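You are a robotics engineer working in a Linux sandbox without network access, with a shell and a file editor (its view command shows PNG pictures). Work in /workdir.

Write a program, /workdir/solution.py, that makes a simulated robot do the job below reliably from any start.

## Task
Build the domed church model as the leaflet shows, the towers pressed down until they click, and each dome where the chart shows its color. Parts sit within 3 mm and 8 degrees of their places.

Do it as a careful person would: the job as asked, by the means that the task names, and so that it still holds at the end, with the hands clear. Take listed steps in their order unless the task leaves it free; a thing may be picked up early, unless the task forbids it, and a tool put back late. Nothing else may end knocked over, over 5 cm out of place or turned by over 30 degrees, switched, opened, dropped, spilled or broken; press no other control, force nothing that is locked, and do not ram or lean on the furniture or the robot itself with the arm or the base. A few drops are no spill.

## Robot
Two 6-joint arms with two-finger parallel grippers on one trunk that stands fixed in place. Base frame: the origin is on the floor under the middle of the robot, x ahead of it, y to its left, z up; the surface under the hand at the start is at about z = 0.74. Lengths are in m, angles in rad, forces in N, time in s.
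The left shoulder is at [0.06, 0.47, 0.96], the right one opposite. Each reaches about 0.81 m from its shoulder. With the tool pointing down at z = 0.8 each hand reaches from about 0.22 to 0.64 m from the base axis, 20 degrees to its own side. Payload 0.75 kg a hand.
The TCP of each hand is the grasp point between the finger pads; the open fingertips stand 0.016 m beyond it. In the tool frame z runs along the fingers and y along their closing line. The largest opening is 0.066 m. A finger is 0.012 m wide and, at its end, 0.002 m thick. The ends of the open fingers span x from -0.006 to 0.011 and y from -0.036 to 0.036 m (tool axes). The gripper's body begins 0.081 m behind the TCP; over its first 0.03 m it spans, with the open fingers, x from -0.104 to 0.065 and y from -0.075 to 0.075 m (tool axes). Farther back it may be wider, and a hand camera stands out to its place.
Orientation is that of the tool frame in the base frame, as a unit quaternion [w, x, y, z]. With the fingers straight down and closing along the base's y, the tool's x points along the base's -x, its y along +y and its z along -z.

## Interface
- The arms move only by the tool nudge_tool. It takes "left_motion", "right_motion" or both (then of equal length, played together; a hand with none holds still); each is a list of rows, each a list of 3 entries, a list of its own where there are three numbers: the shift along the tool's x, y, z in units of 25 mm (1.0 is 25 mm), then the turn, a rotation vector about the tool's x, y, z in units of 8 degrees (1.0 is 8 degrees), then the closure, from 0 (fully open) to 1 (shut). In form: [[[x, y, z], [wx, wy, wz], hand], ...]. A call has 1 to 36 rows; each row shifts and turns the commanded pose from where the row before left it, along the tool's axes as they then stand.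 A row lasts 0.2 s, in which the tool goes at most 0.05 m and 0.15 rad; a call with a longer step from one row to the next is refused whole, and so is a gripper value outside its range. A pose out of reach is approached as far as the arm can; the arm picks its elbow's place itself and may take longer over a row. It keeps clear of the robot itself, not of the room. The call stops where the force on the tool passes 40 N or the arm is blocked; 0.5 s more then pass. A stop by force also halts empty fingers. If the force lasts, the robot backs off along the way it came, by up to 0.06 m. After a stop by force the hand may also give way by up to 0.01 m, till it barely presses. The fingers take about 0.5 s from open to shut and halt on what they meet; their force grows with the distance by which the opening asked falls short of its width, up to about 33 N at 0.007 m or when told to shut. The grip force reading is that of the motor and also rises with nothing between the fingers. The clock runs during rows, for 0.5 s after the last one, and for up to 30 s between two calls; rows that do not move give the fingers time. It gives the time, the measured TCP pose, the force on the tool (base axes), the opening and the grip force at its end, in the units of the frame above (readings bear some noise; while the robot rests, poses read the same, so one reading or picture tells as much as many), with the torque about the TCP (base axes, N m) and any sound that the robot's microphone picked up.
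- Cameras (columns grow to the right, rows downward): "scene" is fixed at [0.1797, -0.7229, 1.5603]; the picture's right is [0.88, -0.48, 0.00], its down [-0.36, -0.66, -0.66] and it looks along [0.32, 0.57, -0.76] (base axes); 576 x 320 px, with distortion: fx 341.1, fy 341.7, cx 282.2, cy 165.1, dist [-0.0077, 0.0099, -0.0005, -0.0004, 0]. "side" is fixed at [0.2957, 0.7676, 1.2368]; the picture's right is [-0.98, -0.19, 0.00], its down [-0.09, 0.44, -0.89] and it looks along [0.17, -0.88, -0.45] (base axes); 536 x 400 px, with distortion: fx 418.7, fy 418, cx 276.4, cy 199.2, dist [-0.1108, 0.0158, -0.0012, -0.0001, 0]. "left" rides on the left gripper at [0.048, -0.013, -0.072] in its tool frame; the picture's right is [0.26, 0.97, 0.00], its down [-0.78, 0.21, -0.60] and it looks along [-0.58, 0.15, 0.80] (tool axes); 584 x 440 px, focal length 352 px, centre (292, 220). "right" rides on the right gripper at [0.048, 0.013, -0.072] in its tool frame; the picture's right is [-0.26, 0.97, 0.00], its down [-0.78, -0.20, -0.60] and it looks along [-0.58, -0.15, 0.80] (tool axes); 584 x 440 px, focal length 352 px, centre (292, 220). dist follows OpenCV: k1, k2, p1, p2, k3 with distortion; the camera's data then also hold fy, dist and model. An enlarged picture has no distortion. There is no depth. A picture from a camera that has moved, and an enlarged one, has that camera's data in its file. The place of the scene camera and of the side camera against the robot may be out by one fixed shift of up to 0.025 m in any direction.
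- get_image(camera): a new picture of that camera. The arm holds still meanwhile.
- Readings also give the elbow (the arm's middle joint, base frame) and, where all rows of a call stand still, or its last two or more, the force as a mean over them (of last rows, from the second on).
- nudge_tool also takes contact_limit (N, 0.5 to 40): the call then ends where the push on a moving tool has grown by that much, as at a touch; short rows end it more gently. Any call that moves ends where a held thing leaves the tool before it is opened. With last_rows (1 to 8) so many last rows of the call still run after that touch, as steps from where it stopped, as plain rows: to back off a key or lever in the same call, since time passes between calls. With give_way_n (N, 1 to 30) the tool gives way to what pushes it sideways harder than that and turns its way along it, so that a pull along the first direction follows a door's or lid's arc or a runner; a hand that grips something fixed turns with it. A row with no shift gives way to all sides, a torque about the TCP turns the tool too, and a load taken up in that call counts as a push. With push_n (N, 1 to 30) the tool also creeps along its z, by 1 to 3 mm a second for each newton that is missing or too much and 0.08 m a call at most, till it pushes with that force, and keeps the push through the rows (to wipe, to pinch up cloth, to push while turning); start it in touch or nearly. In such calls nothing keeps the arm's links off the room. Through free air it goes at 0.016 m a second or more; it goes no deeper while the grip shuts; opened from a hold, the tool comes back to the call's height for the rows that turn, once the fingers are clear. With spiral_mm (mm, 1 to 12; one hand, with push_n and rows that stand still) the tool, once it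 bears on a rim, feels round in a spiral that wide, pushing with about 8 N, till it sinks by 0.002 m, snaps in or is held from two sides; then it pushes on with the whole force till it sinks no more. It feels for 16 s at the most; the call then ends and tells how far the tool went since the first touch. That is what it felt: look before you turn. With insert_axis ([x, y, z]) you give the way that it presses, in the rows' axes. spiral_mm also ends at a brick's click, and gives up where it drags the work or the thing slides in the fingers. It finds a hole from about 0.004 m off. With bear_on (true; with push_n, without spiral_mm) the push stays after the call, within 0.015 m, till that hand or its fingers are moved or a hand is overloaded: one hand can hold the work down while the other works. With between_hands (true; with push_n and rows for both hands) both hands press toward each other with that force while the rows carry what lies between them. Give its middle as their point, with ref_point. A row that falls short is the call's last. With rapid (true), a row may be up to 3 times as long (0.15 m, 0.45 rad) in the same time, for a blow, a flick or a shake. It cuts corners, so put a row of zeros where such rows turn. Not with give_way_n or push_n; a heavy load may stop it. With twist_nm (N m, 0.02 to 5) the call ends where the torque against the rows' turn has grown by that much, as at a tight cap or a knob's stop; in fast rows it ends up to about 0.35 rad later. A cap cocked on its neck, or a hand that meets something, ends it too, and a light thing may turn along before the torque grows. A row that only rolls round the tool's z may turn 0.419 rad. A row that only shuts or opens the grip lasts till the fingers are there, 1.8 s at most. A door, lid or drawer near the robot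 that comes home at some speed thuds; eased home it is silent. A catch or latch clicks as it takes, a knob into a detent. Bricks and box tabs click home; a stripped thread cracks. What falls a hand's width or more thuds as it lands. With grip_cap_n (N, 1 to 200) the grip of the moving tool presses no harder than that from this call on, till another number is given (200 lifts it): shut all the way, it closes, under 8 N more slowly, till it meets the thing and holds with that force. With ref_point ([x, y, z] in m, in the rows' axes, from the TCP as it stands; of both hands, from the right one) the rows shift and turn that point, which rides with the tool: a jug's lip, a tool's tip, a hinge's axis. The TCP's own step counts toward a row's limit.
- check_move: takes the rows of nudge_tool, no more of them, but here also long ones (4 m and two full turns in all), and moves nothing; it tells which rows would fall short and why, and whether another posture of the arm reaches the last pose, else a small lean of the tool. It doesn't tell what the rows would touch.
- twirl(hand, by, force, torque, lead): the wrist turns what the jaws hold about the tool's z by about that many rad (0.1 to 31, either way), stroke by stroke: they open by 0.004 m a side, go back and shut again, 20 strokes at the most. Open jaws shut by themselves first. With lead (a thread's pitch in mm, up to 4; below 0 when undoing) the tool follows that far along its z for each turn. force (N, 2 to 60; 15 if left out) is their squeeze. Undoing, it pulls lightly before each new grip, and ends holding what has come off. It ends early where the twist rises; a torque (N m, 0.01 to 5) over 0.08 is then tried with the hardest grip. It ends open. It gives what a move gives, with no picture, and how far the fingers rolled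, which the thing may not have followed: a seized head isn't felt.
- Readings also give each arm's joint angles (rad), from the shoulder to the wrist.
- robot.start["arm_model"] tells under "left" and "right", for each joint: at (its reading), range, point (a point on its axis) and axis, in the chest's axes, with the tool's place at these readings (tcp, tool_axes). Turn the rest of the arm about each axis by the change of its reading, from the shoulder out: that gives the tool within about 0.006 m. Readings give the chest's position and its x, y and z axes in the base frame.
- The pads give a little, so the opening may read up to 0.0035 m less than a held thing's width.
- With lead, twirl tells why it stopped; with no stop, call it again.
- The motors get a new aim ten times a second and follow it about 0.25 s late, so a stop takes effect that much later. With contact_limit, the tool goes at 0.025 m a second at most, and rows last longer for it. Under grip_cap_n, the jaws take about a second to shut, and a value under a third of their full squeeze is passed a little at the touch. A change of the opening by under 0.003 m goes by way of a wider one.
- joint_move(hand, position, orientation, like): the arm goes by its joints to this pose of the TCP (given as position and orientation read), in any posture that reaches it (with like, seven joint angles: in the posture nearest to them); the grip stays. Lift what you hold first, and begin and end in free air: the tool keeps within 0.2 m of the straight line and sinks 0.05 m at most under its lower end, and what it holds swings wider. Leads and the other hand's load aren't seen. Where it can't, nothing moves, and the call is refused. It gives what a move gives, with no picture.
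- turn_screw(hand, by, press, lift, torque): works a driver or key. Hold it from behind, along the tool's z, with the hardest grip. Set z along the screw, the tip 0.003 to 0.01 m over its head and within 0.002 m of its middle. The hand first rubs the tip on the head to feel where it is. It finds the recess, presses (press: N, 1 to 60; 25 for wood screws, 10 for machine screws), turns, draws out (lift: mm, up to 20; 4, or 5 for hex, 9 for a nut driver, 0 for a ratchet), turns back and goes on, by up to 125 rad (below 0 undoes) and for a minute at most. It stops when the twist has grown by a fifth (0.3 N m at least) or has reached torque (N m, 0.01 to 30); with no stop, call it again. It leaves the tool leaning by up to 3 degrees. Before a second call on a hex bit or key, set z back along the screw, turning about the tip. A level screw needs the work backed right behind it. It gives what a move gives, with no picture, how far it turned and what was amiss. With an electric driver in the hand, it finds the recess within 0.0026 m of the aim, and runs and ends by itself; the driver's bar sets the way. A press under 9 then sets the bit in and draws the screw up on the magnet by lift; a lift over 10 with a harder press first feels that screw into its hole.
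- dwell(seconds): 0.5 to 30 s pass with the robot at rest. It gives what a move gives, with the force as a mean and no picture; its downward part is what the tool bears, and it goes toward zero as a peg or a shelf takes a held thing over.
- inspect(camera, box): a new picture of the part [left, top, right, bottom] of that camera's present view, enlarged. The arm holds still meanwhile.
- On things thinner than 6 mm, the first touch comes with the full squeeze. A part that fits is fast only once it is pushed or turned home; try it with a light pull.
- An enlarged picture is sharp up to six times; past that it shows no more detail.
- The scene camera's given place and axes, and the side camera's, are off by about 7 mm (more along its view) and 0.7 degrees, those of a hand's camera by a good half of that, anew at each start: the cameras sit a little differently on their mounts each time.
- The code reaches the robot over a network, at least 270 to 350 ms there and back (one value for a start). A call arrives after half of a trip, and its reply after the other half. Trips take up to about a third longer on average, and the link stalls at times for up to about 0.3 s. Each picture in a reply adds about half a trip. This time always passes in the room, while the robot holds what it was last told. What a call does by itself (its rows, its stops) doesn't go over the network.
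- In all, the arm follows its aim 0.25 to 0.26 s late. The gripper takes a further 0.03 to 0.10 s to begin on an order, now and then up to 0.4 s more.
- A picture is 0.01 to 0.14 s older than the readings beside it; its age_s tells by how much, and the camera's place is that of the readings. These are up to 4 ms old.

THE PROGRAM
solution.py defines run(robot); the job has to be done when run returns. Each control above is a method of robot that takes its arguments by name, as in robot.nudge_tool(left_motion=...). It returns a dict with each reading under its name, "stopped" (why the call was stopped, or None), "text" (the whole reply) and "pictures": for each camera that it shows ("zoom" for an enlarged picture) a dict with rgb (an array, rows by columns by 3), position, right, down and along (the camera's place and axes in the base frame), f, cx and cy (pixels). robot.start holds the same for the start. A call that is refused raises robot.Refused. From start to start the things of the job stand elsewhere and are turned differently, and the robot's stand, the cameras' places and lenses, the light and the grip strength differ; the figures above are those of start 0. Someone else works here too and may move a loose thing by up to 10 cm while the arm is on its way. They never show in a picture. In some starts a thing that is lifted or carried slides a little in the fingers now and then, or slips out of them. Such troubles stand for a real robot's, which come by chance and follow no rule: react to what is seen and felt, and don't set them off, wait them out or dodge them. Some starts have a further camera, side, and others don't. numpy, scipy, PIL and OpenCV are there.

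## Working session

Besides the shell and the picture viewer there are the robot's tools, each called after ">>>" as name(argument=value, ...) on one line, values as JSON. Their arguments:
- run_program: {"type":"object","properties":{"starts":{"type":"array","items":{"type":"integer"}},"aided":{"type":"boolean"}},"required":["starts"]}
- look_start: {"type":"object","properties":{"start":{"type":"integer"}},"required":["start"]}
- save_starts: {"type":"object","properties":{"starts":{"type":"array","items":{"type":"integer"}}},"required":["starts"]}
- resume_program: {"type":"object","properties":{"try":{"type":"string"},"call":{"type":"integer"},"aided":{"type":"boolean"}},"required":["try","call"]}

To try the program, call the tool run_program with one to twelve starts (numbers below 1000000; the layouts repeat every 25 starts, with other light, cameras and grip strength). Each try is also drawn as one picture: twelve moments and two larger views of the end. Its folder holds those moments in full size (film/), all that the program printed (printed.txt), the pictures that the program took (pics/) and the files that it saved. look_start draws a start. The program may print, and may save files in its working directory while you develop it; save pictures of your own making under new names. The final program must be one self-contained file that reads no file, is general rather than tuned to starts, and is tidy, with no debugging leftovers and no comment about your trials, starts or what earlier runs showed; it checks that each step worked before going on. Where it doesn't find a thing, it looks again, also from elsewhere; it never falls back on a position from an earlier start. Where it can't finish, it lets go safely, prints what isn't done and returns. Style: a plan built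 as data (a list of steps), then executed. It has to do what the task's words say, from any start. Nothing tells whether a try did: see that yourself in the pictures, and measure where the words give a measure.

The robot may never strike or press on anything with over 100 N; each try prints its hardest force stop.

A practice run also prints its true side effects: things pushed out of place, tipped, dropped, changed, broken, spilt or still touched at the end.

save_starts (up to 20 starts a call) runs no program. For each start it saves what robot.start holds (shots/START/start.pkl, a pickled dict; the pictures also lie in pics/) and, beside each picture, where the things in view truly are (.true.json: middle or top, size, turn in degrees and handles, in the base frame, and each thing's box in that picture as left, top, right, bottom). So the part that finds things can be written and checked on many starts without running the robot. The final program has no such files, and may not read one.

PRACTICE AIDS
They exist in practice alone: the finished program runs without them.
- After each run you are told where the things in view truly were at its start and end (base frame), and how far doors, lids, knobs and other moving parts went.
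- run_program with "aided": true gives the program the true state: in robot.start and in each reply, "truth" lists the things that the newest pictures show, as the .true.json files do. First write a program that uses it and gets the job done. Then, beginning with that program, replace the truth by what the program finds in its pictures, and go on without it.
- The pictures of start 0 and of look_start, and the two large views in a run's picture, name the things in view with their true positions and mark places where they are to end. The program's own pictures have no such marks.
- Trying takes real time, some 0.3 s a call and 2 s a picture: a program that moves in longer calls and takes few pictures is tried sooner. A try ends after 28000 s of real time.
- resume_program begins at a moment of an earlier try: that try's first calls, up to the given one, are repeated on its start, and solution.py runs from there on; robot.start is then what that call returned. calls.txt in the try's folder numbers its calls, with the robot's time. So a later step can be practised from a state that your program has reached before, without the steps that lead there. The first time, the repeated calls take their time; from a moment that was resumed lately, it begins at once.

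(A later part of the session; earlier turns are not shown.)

>>> run_program(starts=[3,5], aided=true)

```text
start 3: the program ran to its end; ended at 493 s after 168 calls; force stops 0; side effects: none; picture: runs/026_start3/film.png
truly, at the start (base frame, m): church model base middle [0.514, -0.242, 0.763], turned 84.0 degrees; small dome middle [0.354, -0.477, 0.766], turned -119.0 degrees; small dome middle [0.632, -0.044, 0.766], turned 156.0 degrees; small dome middle [0.373, -0.617, 0.766], turned -14.0 degrees; small dome middle [0.483, 0.048, 0.766], turned -179.0 degrees; large dome middle [0.315, -0.139, 0.77], turned -94.0 degrees; large dome middle [0.711, -0.488, 0.77], turned -74.0 degrees; large dome middle [0.312, -0.038, 0.77], turned -92.0 degrees; large dome middle [0.687, -0.315, 0.77], turned -24.0 degrees; tent spire middle [0.475, -0.558, 0.773], turned 159.0 degrees; top dome middle [0.693, -0.436, 0.763], turned 92.0 degrees; model tree middle [0.398, 0.138, 0.762], turned -98.0 degrees; short tower middle [0.557, 0.064, 0.767], turned -112.0 degrees; short tower middle [0.33, -0.301, 0.767], turned -64.0 degrees; short tower middle [0.543, 0.14, 0.767], turned 79.0 degrees; short tower middle [0.381, -0.562, 0.767], turned -25.0 degrees
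truly, at the end (base frame, m): church model base middle [0.514, -0.242, 0.763], turned 84.0 degrees; small dome middle [0.354, -0.477, 0.766], turned -119.0 degrees; small dome middle [0.632, -0.044, 0.766], turned 156.0 degrees; small dome middle [0.373, -0.617, 0.766], turned -14.0 degrees; small dome middle [0.483, 0.048, 0.766], turned -179.0 degrees; large dome middle [0.315, -0.139, 0.77], turned -94.0 degrees; large dome middle [0.711, -0.488, 0.77], turned -74.0 degrees; large dome middle [0.312, -0.038, 0.77], turned -92.0 degrees; large dome middle [0.687, -0.315, 0.77], turned -24.0 degrees; tent spire middle [0.475, -0.558, 0.773], turned 159.0 degrees; top dome middle [0.693, -0.436, 0.763], turned 92.0 degrees; model tree middle [0.398, 0.138, 0.762], turned -98.0 degrees; short tower middle [0.557, 0.064, 0.767], turned -112.0 degrees; short tower middle [0.33, -0.301, 0.767], turned -64.0 degrees; short tower middle [0.543, 0.14, 0.767], turned 79.0 degrees; short tower middle [0.381, -0.562, 0.767], turned -25.0 degrees

start 5: the program ran to its end; ended at 506 s after 168 calls; force stops 0; side effects: none; picture: runs/026_start5/film.png
truly, at the start (base frame, m): church model base middle [0.53, 0.005, 0.763], turned -90.0 degrees; small dome middle [0.655, -0.361, 0.766], turned -74.0 degrees; small dome middle [0.314, 0.141, 0.766], turned 130.0 degrees; small dome middle [0.494, -0.334, 0.766], turned 87.0 degrees; small dome middle [0.619, 0.224, 0.766], turned -112.0 degrees; large dome middle [0.349, 0.073, 0.77], turned -154.0 degrees; large dome middle [0.403, -0.232, 0.77], turned -123.0 degrees; large dome middle [0.517, 0.194, 0.77], turned -114.0 degrees; large dome middle [0.335, -0.282, 0.77], turned 107.0 degrees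; tent spire middle [0.628, -0.293, 0.773], turned -116.0 degrees; top dome middle [0.562, -0.42, 0.763], turned 49.0 degrees; model tree middle [0.441, 0.222, 0.762], turned -86.0 degrees; short tower middle [0.343, 0.345, 0.767], turned 15.0 degrees; short tower middle [0.355, -0.065, 0.767], turned 103.0 degrees; short tower middle [0.319, -0.006, 0.767], turned 100.0 degrees; short tower middle [0.321, -0.35, 0.767], turned -173.0 degrees
truly, at the end (base frame, m): church model base middle [0.53, 0.005, 0.763], turned -90.0 degrees; small dome middle [0.655, -0.361, 0.766], turned -74.0 degrees; small dome middle [0.314, 0.141, 0.766], turned 130.0 degrees; small dome middle [0.494, -0.334, 0.766], turned 87.0 degrees; small dome middle [0.619, 0.224, 0.766], turned -112.0 degrees; large dome middle [0.349, 0.073, 0.77], turned -154.0 degrees; large dome middle [0.403, -0.232, 0.77], turned -123.0 degrees; large dome middle [0.517, 0.194, 0.77], turned -114.0 degrees; large dome middle [0.335, -0.282, 0.77], turned 107.0 degrees; tent spire middle [0.628, -0.293, 0.773], turned -116.0 degrees; top dome middle [0.562, -0.42, 0.763], turned 49.0 degrees; model tree middle [0.441, 0.222, 0.762], turned -86.0 degrees; short tower middle [0.343, 0.345, 0.767], turned 15.0 degrees; short tower middle [0.355, -0.065, 0.767], turned 103.0 degrees; short tower middle [0.319, -0.006, 0.767], turned 100.0 degrees; short tower middle [0.321, -0.35, 0.767], turned -173.0 degrees
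```

```bash
cd /workdir && ls runs | tail -3; python -c "
import pickle,numpy as np,glob
np.set_printoptions(precision=1,suppress=True,linewidth=200)
O=[pickle.load(open(f,'rb')) for f in sorted(glob.glob('runs/026_start*/log.pkl'))]
for k in O[0]:
  if k[1]!='stairs': print(k,*[(np.array(o[k])[1:]*1000).std(0) for o in O],*[(np.array(o[k])[1:,[4,5,7]]*1000).mean(0) for o in O])
for k in O[0]:
  if k[1]=='stairs': print(k); print(np.hstack([np.array(o[k])[:,[0,1,2,4,5,7]] for o in O])*1000)
"
```

```text
025_start7
026_start3
026_start5
(10, 'hop5/2/5') [0.5 0.5 1.1 1.6 2.1 2.5 2.2 2.7 2.7] [0.3 0.9 0.8 1.8 2.2 1.9 2.  2.6 2.4] [ 7.1  2.4 -2.4] [ 5.9  3.5 -1.2]
(10, 'plain26/3/16') [0.5 0.1 0.6 0.3 1.3 3.1 0.3 2.8 0.4] [0.5 0.3 0.5 0.7 2.1 2.3 0.2 1.3 1.2] [ 6.9  4.1 -2.5] [ 6.6  3.9 -1. ]
(10, 'hop10/3/12') [0.5 0.3 0.5 1.  1.5 2.4 1.7 3.8 2.4] [0.5 0.2 0.8 1.2 0.8 1.8 3.2 2.1 4.1] [ 7.4  2.3 -1.9] [ 6.   4.1 -1.7]
(10, 'hop10/3/28') [0.4 0.4 0.5 1.2 1.2 1.7 2.6 1.5 2.1] [0.7 0.5 0.9 1.1 1.3 2.7 2.3 3.4 2.2] [ 7.6  3.4 -2.7] [ 5.2  2.5 -2.9]
(10, 'plain4/2/6') [0.1 0.1 0.3 0.2 0.6 0.9 0.3 1.4 0.8] [0.5 0.1 0.6 0.6 0.8 1.  1.4 1.4 1.2] [ 2.8  3.7 -5.5] [ 2.5  1.4 -4.7]
(38, 'hop5/2/5') [1.1 0.5 1.9 0.7 1.8 6.2 3.8 2.7 2.6] [0.7 1.  2.4 1.6 5.4 9.3 3.5 5.4 2.6] [ -3.9  13.1 -11.7] [-1.5 11.  -8.4]
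(38, 'plain26/3/16') [0.6 0.2 2.3 0.2 1.6 6.4 1.  4.2 1.3] [ 0.8  0.3  2.8  0.5  2.2 10.   1.7  5.9  1.4] [-10.8  21.4 -16.5] [ -7.2  14.8 -10.7]
(38, 'hop10/3/12') [0.4 0.8 1.9 1.3 3.  2.6 2.6 3.3 3.7] [0.7 0.5 2.  0.8 3.2 6.5 1.3 5.7 2.1] [ -3.   11.6 -10.3] [ 1.2  6.5 -5.9]
(38, 'hop10/3/28') [0.5 0.6 0.9 1.3 3.7 6.5 4.6 6.4 4.5] [0.5 0.5 1.6 0.9 2.7 4.5 2.8 4.6 2.7] [ -4.8  16.6 -14.5] [-3.1  8.  -7.2]
(38, 'plain4/2/6') [0.4 0.2 0.7 0.4 1.2 3.4 1.4 2.2 1.8] [0.4 0.2 1.3 0.3 1.  3.6 1.  3.7 0.7] [-10.1  19.1 -15.6] [ -8.   14.3 -13.3]
(10, 'stairs')
[[ -0.1   1.2  14.4 -23.1   1.3  -7.7  -2.1   0.6  13.4 -19.3  -6.8  -2.9]
 [  0.6   1.2  14.9 -22.4   5.4 -10.5  -1.8   0.6  13.9 -18.4  -2.9  -7.7]
 [  0.8   1.4  15.2 -21.6   8.3 -13.7  -1.5   0.5  14.3 -16.8  -1.   -9.3]
 [  0.6   1.5  15.4 -19.7   9.6 -16.9  -0.1   0.8  14.8 -14.6  -0.2  -3.9]
 [  1.1   1.5  15.7 -17.4  10.  -15.8  -0.    0.8  15.  -13.6   2.4  -7.6]
 [  2.2   1.6  16.  -17.1  13.7 -15.4   0.4   0.9  15.3 -12.5   5.2  -9.4]
 [  3.3   1.5  16.5 -14.   13.   -9.6   1.7   0.6  15.5 -11.3   6.7  -5.8]
 [  2.7   1.6  15.  -14.1  11.5 -10.3   2.1   0.6  15.5 -10.6   8.6  -6.5]
 [  1.9   1.4  13.6 -12.1   6.9  -7.8   2.5   0.7  15.6  -8.2   8.2  -4.6]
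 [  2.1   1.4  13.6 -11.4   9.4 -11.    1.3   0.7  13.8  -6.4   2.8  -2.9]
 [  2.5   1.7  14.   -8.8   9.6  -9.5   1.3   0.8  13.7  -5.5   4.5  -5.6]
 [  3.5   1.9  13.8  -8.6  11.7  -7.6   1.6   0.8  13.6  -4.3   5.6  -6. ]
 [  3.7   2.   13.4  -8.5  13.3  -9.4   1.7   0.8  13.5  -2.4   5.2  -5.5]
 [  3.    1.8  12.3  -5.5   7.9  -5.    1.9   0.8  13.4  -2.    7.9  -8.6]
 [  3.2   1.9  12.1  -4.9   9.9  -7.6   2.4   0.8  13.2  -1.4   9.4  -8.3]
 [  3.4   1.9  11.8  -3.4   9.7  -6.5   2.8   0.8  13.   -0.4  10.5  -8.5]
 [  3.2   1.9  11.4  -1.9   9.5  -7.9   2.    0.9  11.3   1.2   5.4  -5. ]
 [  3.    1.9  10.2  -1.6   8.   -6.7   2.    0.9  11.    1.9   6.5  -6.8]
 [  2.3   1.7   9.    0.2   4.4  -4.9   2.3   1.4  10.2   3.7   3.9  -1.9]
 [  2.3   1.7   8.8   1.2   5.7  -7.2   2.7   1.8   9.4   4.1   3.7   0.3]
 [  2.5   1.7   8.1   2.2   5.1  -5.6   2.3   1.7   8.8   4.4   5.   -3.7]
 [  2.5   1.6   7.8   3.2   5.9  -7.5   2.9   1.7   8.    3.    8.1  -5.4]
 [  2.4   1.6   7.6   3.3   8.7 -12.3   3.    1.7   7.2   4.2   6.2  -2.3]
 [  2.9   1.8   7.4   4.8   8.6  -9.8   3.    1.8   6.1   3.9   6.5  -2.3]
 [  2.5   1.8   5.9   5.7   5.5  -7.5   2.1   1.8   4.3   4.4   3.2  -1.9]
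 [  2.5   1.8   4.6   6.5   2.9  -3.8   2.2   1.7   3.7   4.8   4.   -3.1]
 [  2.5   1.7   3.6   6.4   3.1  -3.9   2.3   1.7   3.2   5.2   5.2  -4.8]
 [  2.4   1.6   3.3   6.5   5.5  -8.3   2.4   1.9   2.8   6.8   4.2  -2.9]
 [  2.7   1.8   1.9   6.1   4.4  -5.    2.5   1.7   2.    6.8   4.9  -3.7]
 [  2.7   1.9   1.1   5.3   6.9  -8.5   2.3   1.7   1.6   7.3   6.7  -7.8]
 [  2.8   1.7   0.3   5.5   7.4  -9.2   2.6   1.5   0.8   7.6   6.7  -6.2]
 [  2.9   1.7  -0.5   5.5   8.1 -10.    2.8   1.7  -0.3   5.8   9.8  -9.9]
 [  2.5   1.8  -2.2   5.7   4.9  -7.    2.4   1.7  -1.9   6.    7.   -7.3]
 [  2.8   1.7  -2.7   6.5   5.2  -6.2   1.9   1.6  -2.9   7.6   4.5  -6.4]
 [  2.2   1.9  -4.    7.    3.8  -7.1   1.9   1.8  -4.9   5.3   5.   -6.5]
 [  2.4   1.6  -5.1   6.4   4.5  -7.2   2.1   1.8  -5.4   5.3   6.8  -8.4]]
(38, 'stairs')
[[ -0.8   0.9  10.6 -41.7  38.9 -31.8  -0.7   0.6   5.9 -38.3  15.4 -15.8]
 [ -0.8   0.9  11.1 -39.5  39.  -32.4  -0.5   0.5   6.4 -38.9  21.  -19.6]
 [ -0.5   1.1   9.5 -39.1  34.9 -26.3  -0.6   0.7   7.  -35.4  18.9 -19.1]
 [ -0.5   1.1   9.4 -38.6  37.  -28.8   0.1   0.3   8.1 -35.3  24.1 -20.7]
 [ -0.4   1.1   9.1 -37.6  36.9 -28.    0.5   0.3   8.6 -34.8  27.2 -21.2]
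 [  0.1   1.    9.1 -39.6  43.9 -32.4  -0.3   0.4   3.4 -35.7  16.6 -14.5]
 [  0.3   1.    9.5 -39.2  46.7 -33.6  -0.3   0.4   3.9 -32.9  15.4 -14.4]
 [ -0.9   1.    4.3 -36.4  29.3 -23.3  -0.1   0.3   4.3 -30.9  15.2 -13.2]
 [ -0.9   1.1   4.5 -36.4  33.4 -27.6   0.2   0.4   4.7 -30.2  17.8 -14.7]
 [ -2.4   1.   -1.  -34.1  16.5 -19.4   0.    0.5   5.2 -28.7  19.6 -18. ]
 [ -2.4   0.9  -0.5 -32.3  17.  -20.    0.6   0.4   5.7 -28.   21.7 -16.6]
 [ -2.3   1.   -0.2 -32.4  21.8 -24.6  -0.    0.3   2.4 -28.8  17.3 -15.6]
 [ -2.1   1.1   0.3 -32.5  26.8 -29.2   0.1   0.3   2.7 -26.4  16.  -14.3]
 [ -1.9   1.    0.9 -30.   26.3 -28.7   0.1   0.3   3.  -26.5  20.5 -18.7]
 [ -1.4   0.8   2.  -31.4  35.2 -34.5   0.6   0.3   3.5 -26.6  24.7 -20.4]
 [ -0.7   1.    2.9 -29.3  35.3 -31.2   0.3   0.1   1.7 -24.8  18.6 -16.1]
 [ -0.5   0.9   3.2 -27.1  34.4 -29.9   0.2   0.5   0.7 -23.8  16.9 -15.3]
 [ -0.4   0.9   0.5 -29.4  33.6 -27.4   0.    0.5   0.7 -22.5  17.5 -17.2]
 [ -0.8   0.8  -0.6 -27.3  28.9 -24.8   0.5   0.3   0.3 -23.2  20.1 -17.4]
 [ -0.6   0.9  -1.3 -28.3  31.8 -26.8   0.5   0.3   0.4 -22.9  23.3 -20.9]
 [ -0.7   0.9  -1.7 -25.2  27.1 -22.7   0.8   0.3   0.6 -19.2  17.9 -14.1]
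 [ -0.3   0.9  -1.6 -25.   29.6 -23.7   1.2   0.4   0.8 -19.8  22.4 -16.2]
 [ -0.2   0.9  -1.6 -23.7  29.6 -23.1   0.6   0.4  -1.5 -18.4  16.3 -13.6]
 [  0.1   0.9  -1.5 -24.7  35.4 -28.    0.6   0.4  -1.5 -17.6  18.  -16.1]
 [  0.1   0.9  -1.5 -21.9  32.3 -25.3   0.7   0.2  -2.5 -16.4  14.7 -12. ]
 [ -0.9   1.   -5.2 -19.   18.7 -16.9   0.6   0.3  -2.6 -15.5  16.2 -14.4]
 [ -0.9   1.   -5.3 -19.1  21.7 -19.9   0.7   0.2  -2.6 -15.1  18.8 -17.3]
 [ -0.6   1.   -5.1 -17.6  21.9 -19.2   1.    0.2  -2.5 -15.4  22.7 -20.4]
 [ -0.5   0.9  -5.3 -17.3  24.  -21.6   0.3   0.3  -5.8 -13.4  11.4 -11.7]
 [ -0.4   1.   -5.4 -15.   21.7 -19.1   0.3   0.3  -5.9 -13.8  15.8 -17. ]
 [ -0.4   1.   -5.5 -14.5  23.6 -21.6   0.7   0.3  -5.7 -13.8  19.1 -18.5]
 [  0.1   1.   -5.5 -16.8  31.4 -27.1   0.9   0.3  -5.7 -11.7  17.  -15.4]
 [  0.4   1.   -5.4 -15.2  30.8 -25.    0.5   0.1  -8.4 -10.4   8.7  -8.3]
 [  0.6   1.   -5.6 -13.9  30.2 -23.7  -0.3   0.1 -10.7 -10.7   7.  -11.3]
 [ -0.3   1.   -9.  -14.8  25.9 -23.5  -0.5   0.3 -12.6 -10.2   3.1  -8. ]
 [ -0.    1.1  -9.3 -13.5  24.5 -20.9  -0.3   0.3 -12.4 -10.8   8.2 -12.4]]
```

```bash
cd /workdir && python - <<'EOF'
import re,glob
for f in sorted(glob.glob('runs/025_start*/trace.txt')):
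    if 'start5' in f: continue
    L=open(f).read().split('\n'); print(f)
    for i,l in enumerate(L):
        if 'PICK' in l: lean=l.split('lean')[1]
        if 'MOUNT' in l: print(l,lean)
        if 'settle' in l and 'foot' in l: print('     n%d'%l.count('['),l[l.index('foot')+4:],'->',L[i+1][9:18],L[i+1][L[i+1].find('foot')+4:])
        if 'mounted' in l or 'TROUBLE' in l: print(l)
EOF
```

```text
runs/025_start1/trace.txt
 135 MOUNT short tower [592. -79. 774.]  20 cost 1.3
     n6  r0.7 t-0.1 z14.2 -> sink 8.2   r1.2 t-0.4 z10.2 F[-5 -3  4] 
 172 TROUBLE a pose is out of the arm's reach #20 last scores [0.59, 0.34, 0.57]
runs/025_start15/trace.txt
 132 TROUBLE the short tower is not where it was #16 last scores [0.0, 0.0, 0.0]
 284 MOUNT short tower [662.  83. 774.]  40 cost 2.9
     n6  r-0.5 t-1.5 z16.5 -> sink 10.5  r-0.9 t-0.1 z4.6 F[-4  3  0] 
 336   #37 mounted s0.41 [-1.   0.4  1.5] [-0.6  0.1 -0.2] snap
 371 MOUNT tall tower [661. 153. 774.]  25 cost 1.3
     n6  r1.6 t0.5 z19.5 -> sink 13.5  r2.6 t0.3 z10.2 F[-2  1  7] 
     n6  r-0.7 t1.0 z15.2 -> sink 9.2   r0.0 t0.2 z7.4 F[ 1 -1  0] 
 442   #43 mounted s0.47 [ 0.  -0.6 -0.3] [ 0.2  0.9 -0.1] snap
 469 MOUNT central tower [590. 152. 774.]  15 cost 0.7
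     n2  r-0.3 t-0.0 z16.0 -> sink 10.0  r2.7 t-0.5 z10.6 F[-2  0  3] 
     n6  r0.9 t-1.6 z14.8 -> sink 8.8   r2.0 t-0.4 z10.3 F[-3  2  1] 
     n6  r0.4 t-0.2 z14.8 -> sink 8.8   r0.1 t0.3 z7.2 F[-3  1 -1] 
 548   #50 mounted s0.46 [ 0.3 -0.4 -0.2] [-0.1 -0.9  0.2] snap
 585 MOUNT teal dome [662.  83. 820.]  40 cost 3.0
     n6  r1.9 t0.8 z16.9 -> sink 13.9  r0.9 t0.4 z6.2 F[-4  3  5] 
     n6  r-0.1 t0.3 z13.8 -> sink 10.8  r0.8 t0.4 z4.7 F[2 0 1] 
 658   #56 mounted s0.38 [-0.1 -0.9  1.4] [-0.9 -3.2  0.7] 
 694 MOUNT red dome [663. 154. 842.]  30 cost 1.8
     n6  r-1.4 t0.7 z13.4 -> sink 10.4  r0.8 t0.3 z8.4 F[-2  1  8] 
     n6  r0.5 t0.1 z12.3 -> sink 9.3   r1.3 t0.1 z7.9 F[-2  1  8] 
     n6  r3.0 t-1.1 z17.6 -> sink 14.6  r5.4 t-0.5 z10.2 F[ 1 -1 10] 
 784 TROUBLE the base is not where it was #63 last scores [0.25, 0.25, 0.2]
runs/025_start2/trace.txt
 137 MOUNT short tower [ 610. -127.  774.]  20 cost 1.1
     n6  r0.5 t0.4 z15.6 -> sink 9.6   r0.6 t-0.6 z8.6 F[ 1 -1  1] 
     n6  r-0.1 t-0.7 z15.1 -> sink 9.1   r0.9 t-0.8 z9.2 F[0 0 1] 
     n4  r0.5 t0.0 z17.3 -> sink 11.3  r2.1 t-0.2 z11.5 F[-3 -2  6] 
     n6  r-0.0 t2.6 z13.6 -> sink 7.6   r2.3 t2.1 z12.9 F[ 2  2 10] 
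     n6  r-0.6 t-1.4 z17.7 -> sink 11.7  r0.4 t-0.7 z6.5 F[0 0 0] 
 255   #24 mounted s0.54 [ 0.2 -0.1  1.4] [ 0.3 -1.9  0.1] snap
 284 MOUNT tall tower [607. -57. 774.]  30 cost 1.8
     n3  r0.3 t0.4 z16.7 -> sink 10.7  r0.4 t-0.2 z7.3 F[-1 -1  0] 
 325   #29 mounted s0.45 [-0.3 -0.2  0.1] [ 0.3  0.7 -0.2] snap
 429 MOUNT central tower [536. -59. 774.]  15 cost 0.7
     n5  r0.3 t-0.1 z16.6 -> sink 10.6  r0.1 t-0.2 z6.2 F[1 2 0] 
 471   #38 mounted s0.54 [ 0.4 -0.1 -0.1] [ 0.3 -0.9  0.1] snap
 506 MOUNT purple dome [ 609. -127.  820.]  20 cost 1.3
     n6  r0.3 t0.8 z15.8 -> sink 12.8  r0.9 t-0.4 z3.7 F[-1 -1  0] 
 546   #43 mounted s0.40 [ 0.  -0.3 -0.1] [ 0.5 -0.8  4.4] 
 588 MOUNT orange dome [607. -57. 842.]  30 cost 1.9
     n6  r1.7 t1.6 z14.3 -> sink 11.4  r2.2 t-0.0 z6.7 F[-4 -2  5] 
     n4  r0.4 t-0.2 z12.0 -> sink 9.0   r0.7 t-0.4 z7.5 F[-2 -2  3] 
     n6  r-0.7 t0.6 z10.1 -> sink 7.1   r1.1 t-0.2 z7.6 F[-2 -1  1] 
     n6  r0.5 t1.9 z14.5 -> sink 11.5  r1.4 t0.1 z7.6 F[-3 -3  6] 
     n6  r-0.1 t0.6 z15.6 -> sink 12.6  r0.8 t0.0 z7.4 F[-2 -2  6] 
     n6  r1.3 t-0.3 z14.6 -> sink 11.6  r2.7 t-0.6 z8.5 F[-4 -2  6] 
     n4  r-1.1 t-0.2 z14.1 -> sink 11.0  r-0.8 t-0.5 z2.7 F[-1  0  0] 
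 755 TROUBLE the base is not where it was #54 last scores [0.31, 0.39, 0.02]
 868 TROUBLE no orange dome is in sight #70 last scores [0.78, 0.69, 0.29]
1014 TROUBLE the orange dome is not where it was #87 last scores [0.68, 0.33, 0.03]
1146 TROUBLE the orange dome is not where it was #104 last scores [0.7, 0.3, 0.03]
1288 MOUNT tent spire [536. -59. 859.]  15 cost 3.0
     n6  r-0.1 t-1.1 z13.8 -> sink 10.8  r0.6 t-0.4 z7.1 F[5 4 1] 
     n6  r1.1 t0.7 z19.9 -> sink 16.9  r0.6 t-0.2 z1.6 F[5 4 2] 
1367   #126 mounted s0.70 [ 0.  -0.1  0.3] [ 0.2 -0.2  0. ] 
1406 MOUNT gold dome [537. -60. 916.]  20 cost 1.6
     n6  r-0.1 t-0.4 z13.3 -> sink 10.3  r-0.2 t-1.1 z3.5 F[5 5 0] 
1455   #131 mounted s0.43 [-0.7 -0.4  0.1] [-0.2  1.1 -1.4] 
1577 MOUNT tree [ 642. -177.  754.]  25 cost 2.4
1595 TROUBLE a pose is out of the arm's reach #139 last scores [0.39, 0.37, 0.26]
runs/025_start3/trace.txt
 129 MOUNT short tower [ 585. -161.  774.]  10 cost 0.7
     n6  r-1.7 t0.3 z12.4 -> sink 6.4   r-0.6 t0.2 z11.6 F[1 0 1] 
     n4  r-0.1 t0.2 z16.9 -> sink 10.9  r0.1 t-0.1 z6.4 F[-1 -1  1] 
 188   #21 mounted s0.55 [ 0.1 -0.   1.4] [ 0.4 -1.6 -0.1] snap
 220 MOUNT tall tower [ 578. -230.  774.]  -0 cost 0.1
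     n6  r-0.6 t0.7 z15.0 -> sink 9.0   r-0.5 t-0.2 z5.9 F[-1 -1  0] 
 262   #26 mounted s0.54 [ 0.1 -0.   1.3] [-0.1 -0.1  0. ] snap
 364 MOUNT central tower [ 508. -223.  774.]  -0 cost 0.1
     n6  r1.0 t-0.4 z16.7 -> sink 10.7  r1.3 t-0.5 z8.9 F[-2  0  6] 
     n2  r-0.2 t-0.2 z16.5 -> sink 10.5  r1.0 t0.2 z9.0 F[-3  1  6] 
     n6  r1.5 t-0.5 z15.4 -> sink 9.4   r1.2 t-0.8 z9.9 F[-1  0  6] 
     n2  r0.4 t0.5 z16.4 -> sink 10.4  r-0.3 t0.2 z6.7 F[1 0 0] 
 449   #38 mounted s0.58 [0.  0.2 0.2] [ 0.1 -0.6 -0.2] snap
 481 MOUNT pink dome [ 585. -160.  820.]  25 cost 2.1
     n6  r-0.3 t0.6 z13.4 -> sink 10.4  r0.2 t0.1 z4.6 F[2 1 1] 
 518   #43 mounted s0.26 [-0.7 -0.2  1. ] [ 0.4 -1.3 -0.1] 
 554 MOUNT orange dome [ 579. -230.  842.]  20 cost 1.1
     n6  r-0.1 t0.8 z13.9 -> sink 10.9  r1.7 t0.0 z8.4 F[-4 -1  7] 
     n6  r-2.1 t0.7 z10.9 -> sink 7.9   r-0.1 t0.2 z5.7 F[0 0 0] 
     n6  r-2.2 t-0.3 z11.0 -> sink 8.0   r-0.7 t-0.5 z3.8 F[-1  0  0] 
 639   #50 mounted s0.38 [ 0.3 -0.1  2. ] [ 0.6 -1.5  0.2] 
 671 MOUNT tent spire [ 509. -222.  859.]  -0 cost 1.6
     n6  r0.2 t-0.5 z13.2 -> sink 10.2  r0.4 t-0.2 z3.9 F[1 0 1] 
 719   #55 mounted s0.74 [ 0.3  0.3 -0.4] [ 0.1 -0.1 -0.6] 
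 750 MOUNT gold dome [ 508. -223.  916.]  20 cost 1.6
     n6  r-0.4 t1.8 z13.7 -> sink 10.7  r1.0 t1.1 z3.1 F[0 0 1] 
 791   #60 mounted s0.26 [-0.1 -0.3  0.1] [ 0.3 -0.6 -0.2] 
 894 MOUNT tree [ 597. -354.  754.]  -0 cost 0.5
 913 TROUBLE stopped in row 25 (right hand): the held thing left the tool; the commanded pose is now the measured one #66 last scores [0.66, 0.65, 0.52]
runs/025_start7/trace.txt
 149 MOUNT short tower [628.  69. 774.]  30 cost 2.0
     n6  r-0.8 t0.1 z7.4 -> sink 1.4   r-0.8 t0.1 z7.6 F[ 3 -2 -2] 
 189   #20 mounted s0.52 [-0.3  0.1  1.1] [-0.1 -0.6 -0.4] snap
 228 MOUNT tall tower [628.   0. 774.]  50 cost 3.9
     n6  r-0.1 t0.9 z15.9 -> sink 9.9   r0.7 t0.3 z10.7 F[-2 -2  3] 
     n6  r-1.3 t-0.4 z13.0 -> sink 7.0   r-0.2 t0.4 z11.5 F[-1 -2  2] 
     n6  r1.0 t0.4 z16.8 -> sink 10.8  r1.8 t0.4 z10.8 F[-3 -1  5] 
     n6  r1.3 t-0.4 z17.0 -> sink 11.0  r2.6 t-0.3 z11.3 F[-2 -2  4] 
     n5  r-0.7 t0.4 z16.7 -> sink 10.7  r0.6 t0.9 z8.7 F[1 2 0] 
     n6  r-0.3 t-3.3 z15.4 -> sink 9.4   r1.1 t0.3 z10.6 F[-1  1  2] 
     n4  r0.3 t1.1 z16.5 -> sink 10.5  r0.8 t0.4 z7.5 F[0 0 1] 
 391   #31 mounted s0.38 [0.9 0.9 0.2] [-1.   1.1  0.1] snap
 439 MOUNT central tower [557.   0. 774.]  30 cost 1.8
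     n6  r-0.4 t0.5 z12.2 -> sink 6.2   r1.5 t0.4 z10.0 F[0 1 0] 
     n6  r-1.7 t0.6 z11.3 -> sink 5.3   r-0.1 t0.3 z10.1 F[-1  2  0] 
     n4  r-0.1 t-0.0 z16.6 -> sink 10.6  r0.6 t-0.6 z10.9 F[-1  0  0] 
     n5  r0.8 t1.0 z16.9 -> sink 10.9  r2.7 t0.9 z10.0 F[-1  1  4] 
     n6  r-1.6 t0.5 z15.7 -> sink 9.7   r0.3 t0.1 z9.4 F[-1  2  2] 
     n6  r2.3 t1.1 z17.6 -> sink 11.6  r1.3 t0.8 z10.2 F[-4  4  2] 
     n2  r-1.2 t0.1 z16.7 -> sink 10.7  r-0.3 t-0.1 z7.7 F[1 1 0] 
 603   #42 mounted s0.48 [ 0.1  0.1 -0.9] [-0.1 -0.5 -0.3] snap
 640 MOUNT teal dome [627.  70. 820.]  30 cost 2.0
     n4  r-0.2 t-0.1 z12.4 -> sink 9.4   r-0.1 t0.3 z0.9 F[ 7 -5  1] 
 678   #47 mounted s0.34 [ 0.4 -1.  -0.9] [-1.8 -0.7  9.2] 
 713 MOUNT blue dome [627.   0. 842.]  45 cost 4.1
 729 TROUBLE the base is not where it was #50 last scores [0.31, 0.3, 0.0]
```

```bash
cd /workdir && cat dev/see.py; tail -12 runs/025_start7/trace.txt; tail -22 runs/025_start15/trace.txt | cut -c1-150; python dev/see.py 025_start7 ao 50 && cp pics/m.png pics/m1.png && python dev/see.py 025_start15 ao 62 63 && python -c "
import cv2,numpy as np
a=cv2.imread('/workdir/pics/m1.png');b=cv2.imread('/workdir/pics/m.png');print(a.shape,b.shape)
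w=max(a.shape[1],b.shape[1]);p=lambda i:np.pad(i,((0,0),(0,w-i.shape[1]),(0,0)))
cv2.imwrite('/workdir/pics/m.png',np.vstack([p(a),p(b)]))"
```

```text
exec(open('/workdir/dev/lib2.py').read())
run=sys.argv[1]; L,c=load_run(run); ims=[]; mode=sys.argv[2]
for n in sys.argv[3:]:
    e=L[int(n)]; v=view_from(e); a,o,b=overlay(v,things_of(e),crop='c' in mode,margin=45)
    ims+=[im[::-1,::-1] for k,im in zip('aob',(a,o,b)) if k in mode]
tile(ims,min(len(ims),3 if len(ims)%3==0 or len(ims)>4 else 2),scale=1.0 if len(ims)<=6 else 0.8)
 678 PICK blue dome [458. 285.] left lean 45 cost 4.1
 694     go (-0.4 1.7 -2.7|0.4 0.4 -0.1) 
 694   #48 part (-3.3 0.7 3.0|0.7 -1.3 0.0) s0.42
 699     slide (-0.3 1.0 -0.8|0.1 -0.1 0.0) F[0 0 2] 
 703     slide (0.4 -1.6 2.0|-0.1 -0.2 0.3) F[-1  1  2] 
 703   #49 part (0.9 0.1 -1.7|-0.4 0.2 -0.0) s0.31
 706     settle [0.6 0.2 -1.5] (0.6 -0.1 -1.5|-0.1 0.1 -0.1) 
 713 MOUNT blue dome [627.   0. 842.]
 729     go (0.7 0.2 -2.7|0.2 -0.0 0.2) 
 729   #50 load (1.6 -0.7 -0.4|-8.8 1.0 -9.1) s0.30 w35.1
 729 TROUBLE the base is not where it was #50 last scores [0.31, 0.3, 0.0]
Not done: the base is not where it was
 717     slide (0.1 0.3 -0.7|0.0 0.5 0.1) F[ 5 -4 -1] 
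 717   #60 load (-0.4 -0.8 -0.1|3.9 -1.1 4.7) s0.24 w35.0
 717   #60 site (-0.0 0.1 -0.1|0.2 0.1 -0.2) s0.22
 733     settle [-2.2 1.0 -3.7] [2.9 -0.8 4.6] [-0.9 0.7 -2.6] [2.6 1.1 4.0] [0.2 -0.8 1.7] [-1.4 0.6 0.4] (-0.9 1.1 0.4|0.1 0.1 -0.1) foot r-1.4 t0.7
 736     sink 10.4 (1.4 -1.1 5.4|-0.3 -0.4 -0.0) foot r0.8 t0.3 z8.4 F[-2  1  8] 
 738     relax (-0.6 -0.0 -4.6|0.2 0.4 0.0) F[0 0 0] 
 740     slide (0.1 -0.5 0.3|0.2 0.2 -0.1) F[ 0  0 -2] 
 740   #61 load (0.7 -0.2 -0.7|0.8 1.5 1.2) s0.27 w35.0
 740   #61 site (-0.3 -0.2 -0.1|0.2 0.5 0.0) s0.24
 755     settle [-0.6 -0.5 0.6] [1.3 1.1 3.2] [-1.2 1.4 -2.8] [2.5 -1.0 4.3] [-0.5 -1.2 -0.4] [0.3 0.0 -0.7] (0.3 -0.1 -0.7|0.0 -0.0 0.0) foot r0.5 t0
 758     sink 9.3 (0.5 -0.2 4.9|-0.2 -0.4 0.0) foot r1.3 t0.1 z7.9 F[-2  1  8] 
 760     relax (-1.0 0.2 -2.7|0.2 0.4 -0.1) F[-1 -1  0] 
 762     slide (0.4 0.4 -0.5|0.2 0.2 0.2) F[ 0  0 -2] 
 762   #62 load (1.3 -0.0 -0.8|0.5 3.5 0.7) s0.27 w34.9
 762   #62 site (0.1 0.2 0.2|0.1 0.1 0.0) s0.25
 778     settle [-0.7 -0.3 1.6] [1.4 1.4 2.2] [-0.2 0.8 -0.0] [-1.1 -1.0 -2.7] [-1.1 -0.3 -2.4] [2.8 -1.1 4.6] (1.5 -2.1 4.6|-0.2 -0.8 -0.3) foot r3.0
 781     sink 14.6 (1.8 -0.4 7.2|-0.4 -0.9 -0.0) foot r5.4 t-0.5 z10.2 F[ 1 -1 10] 
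 782     relax (-0.1 0.2 0.1|-0.1 0.1 0.3) F[ 1 -2  6] 
 784     slide (-2.3 1.0 -6.5|0.6 1.0 -0.2) F[ 1  0 -2] 
 784   #63 load (0.1 -0.1 -0.1|0.2 0.4 0.1) s0.25 w34.9
 784 TROUBLE the base is not where it was #63 last scores [0.25, 0.25, 0.2]
Not done: the base is not where it was
(440, 1168, 3) (880, 1168, 3)
```

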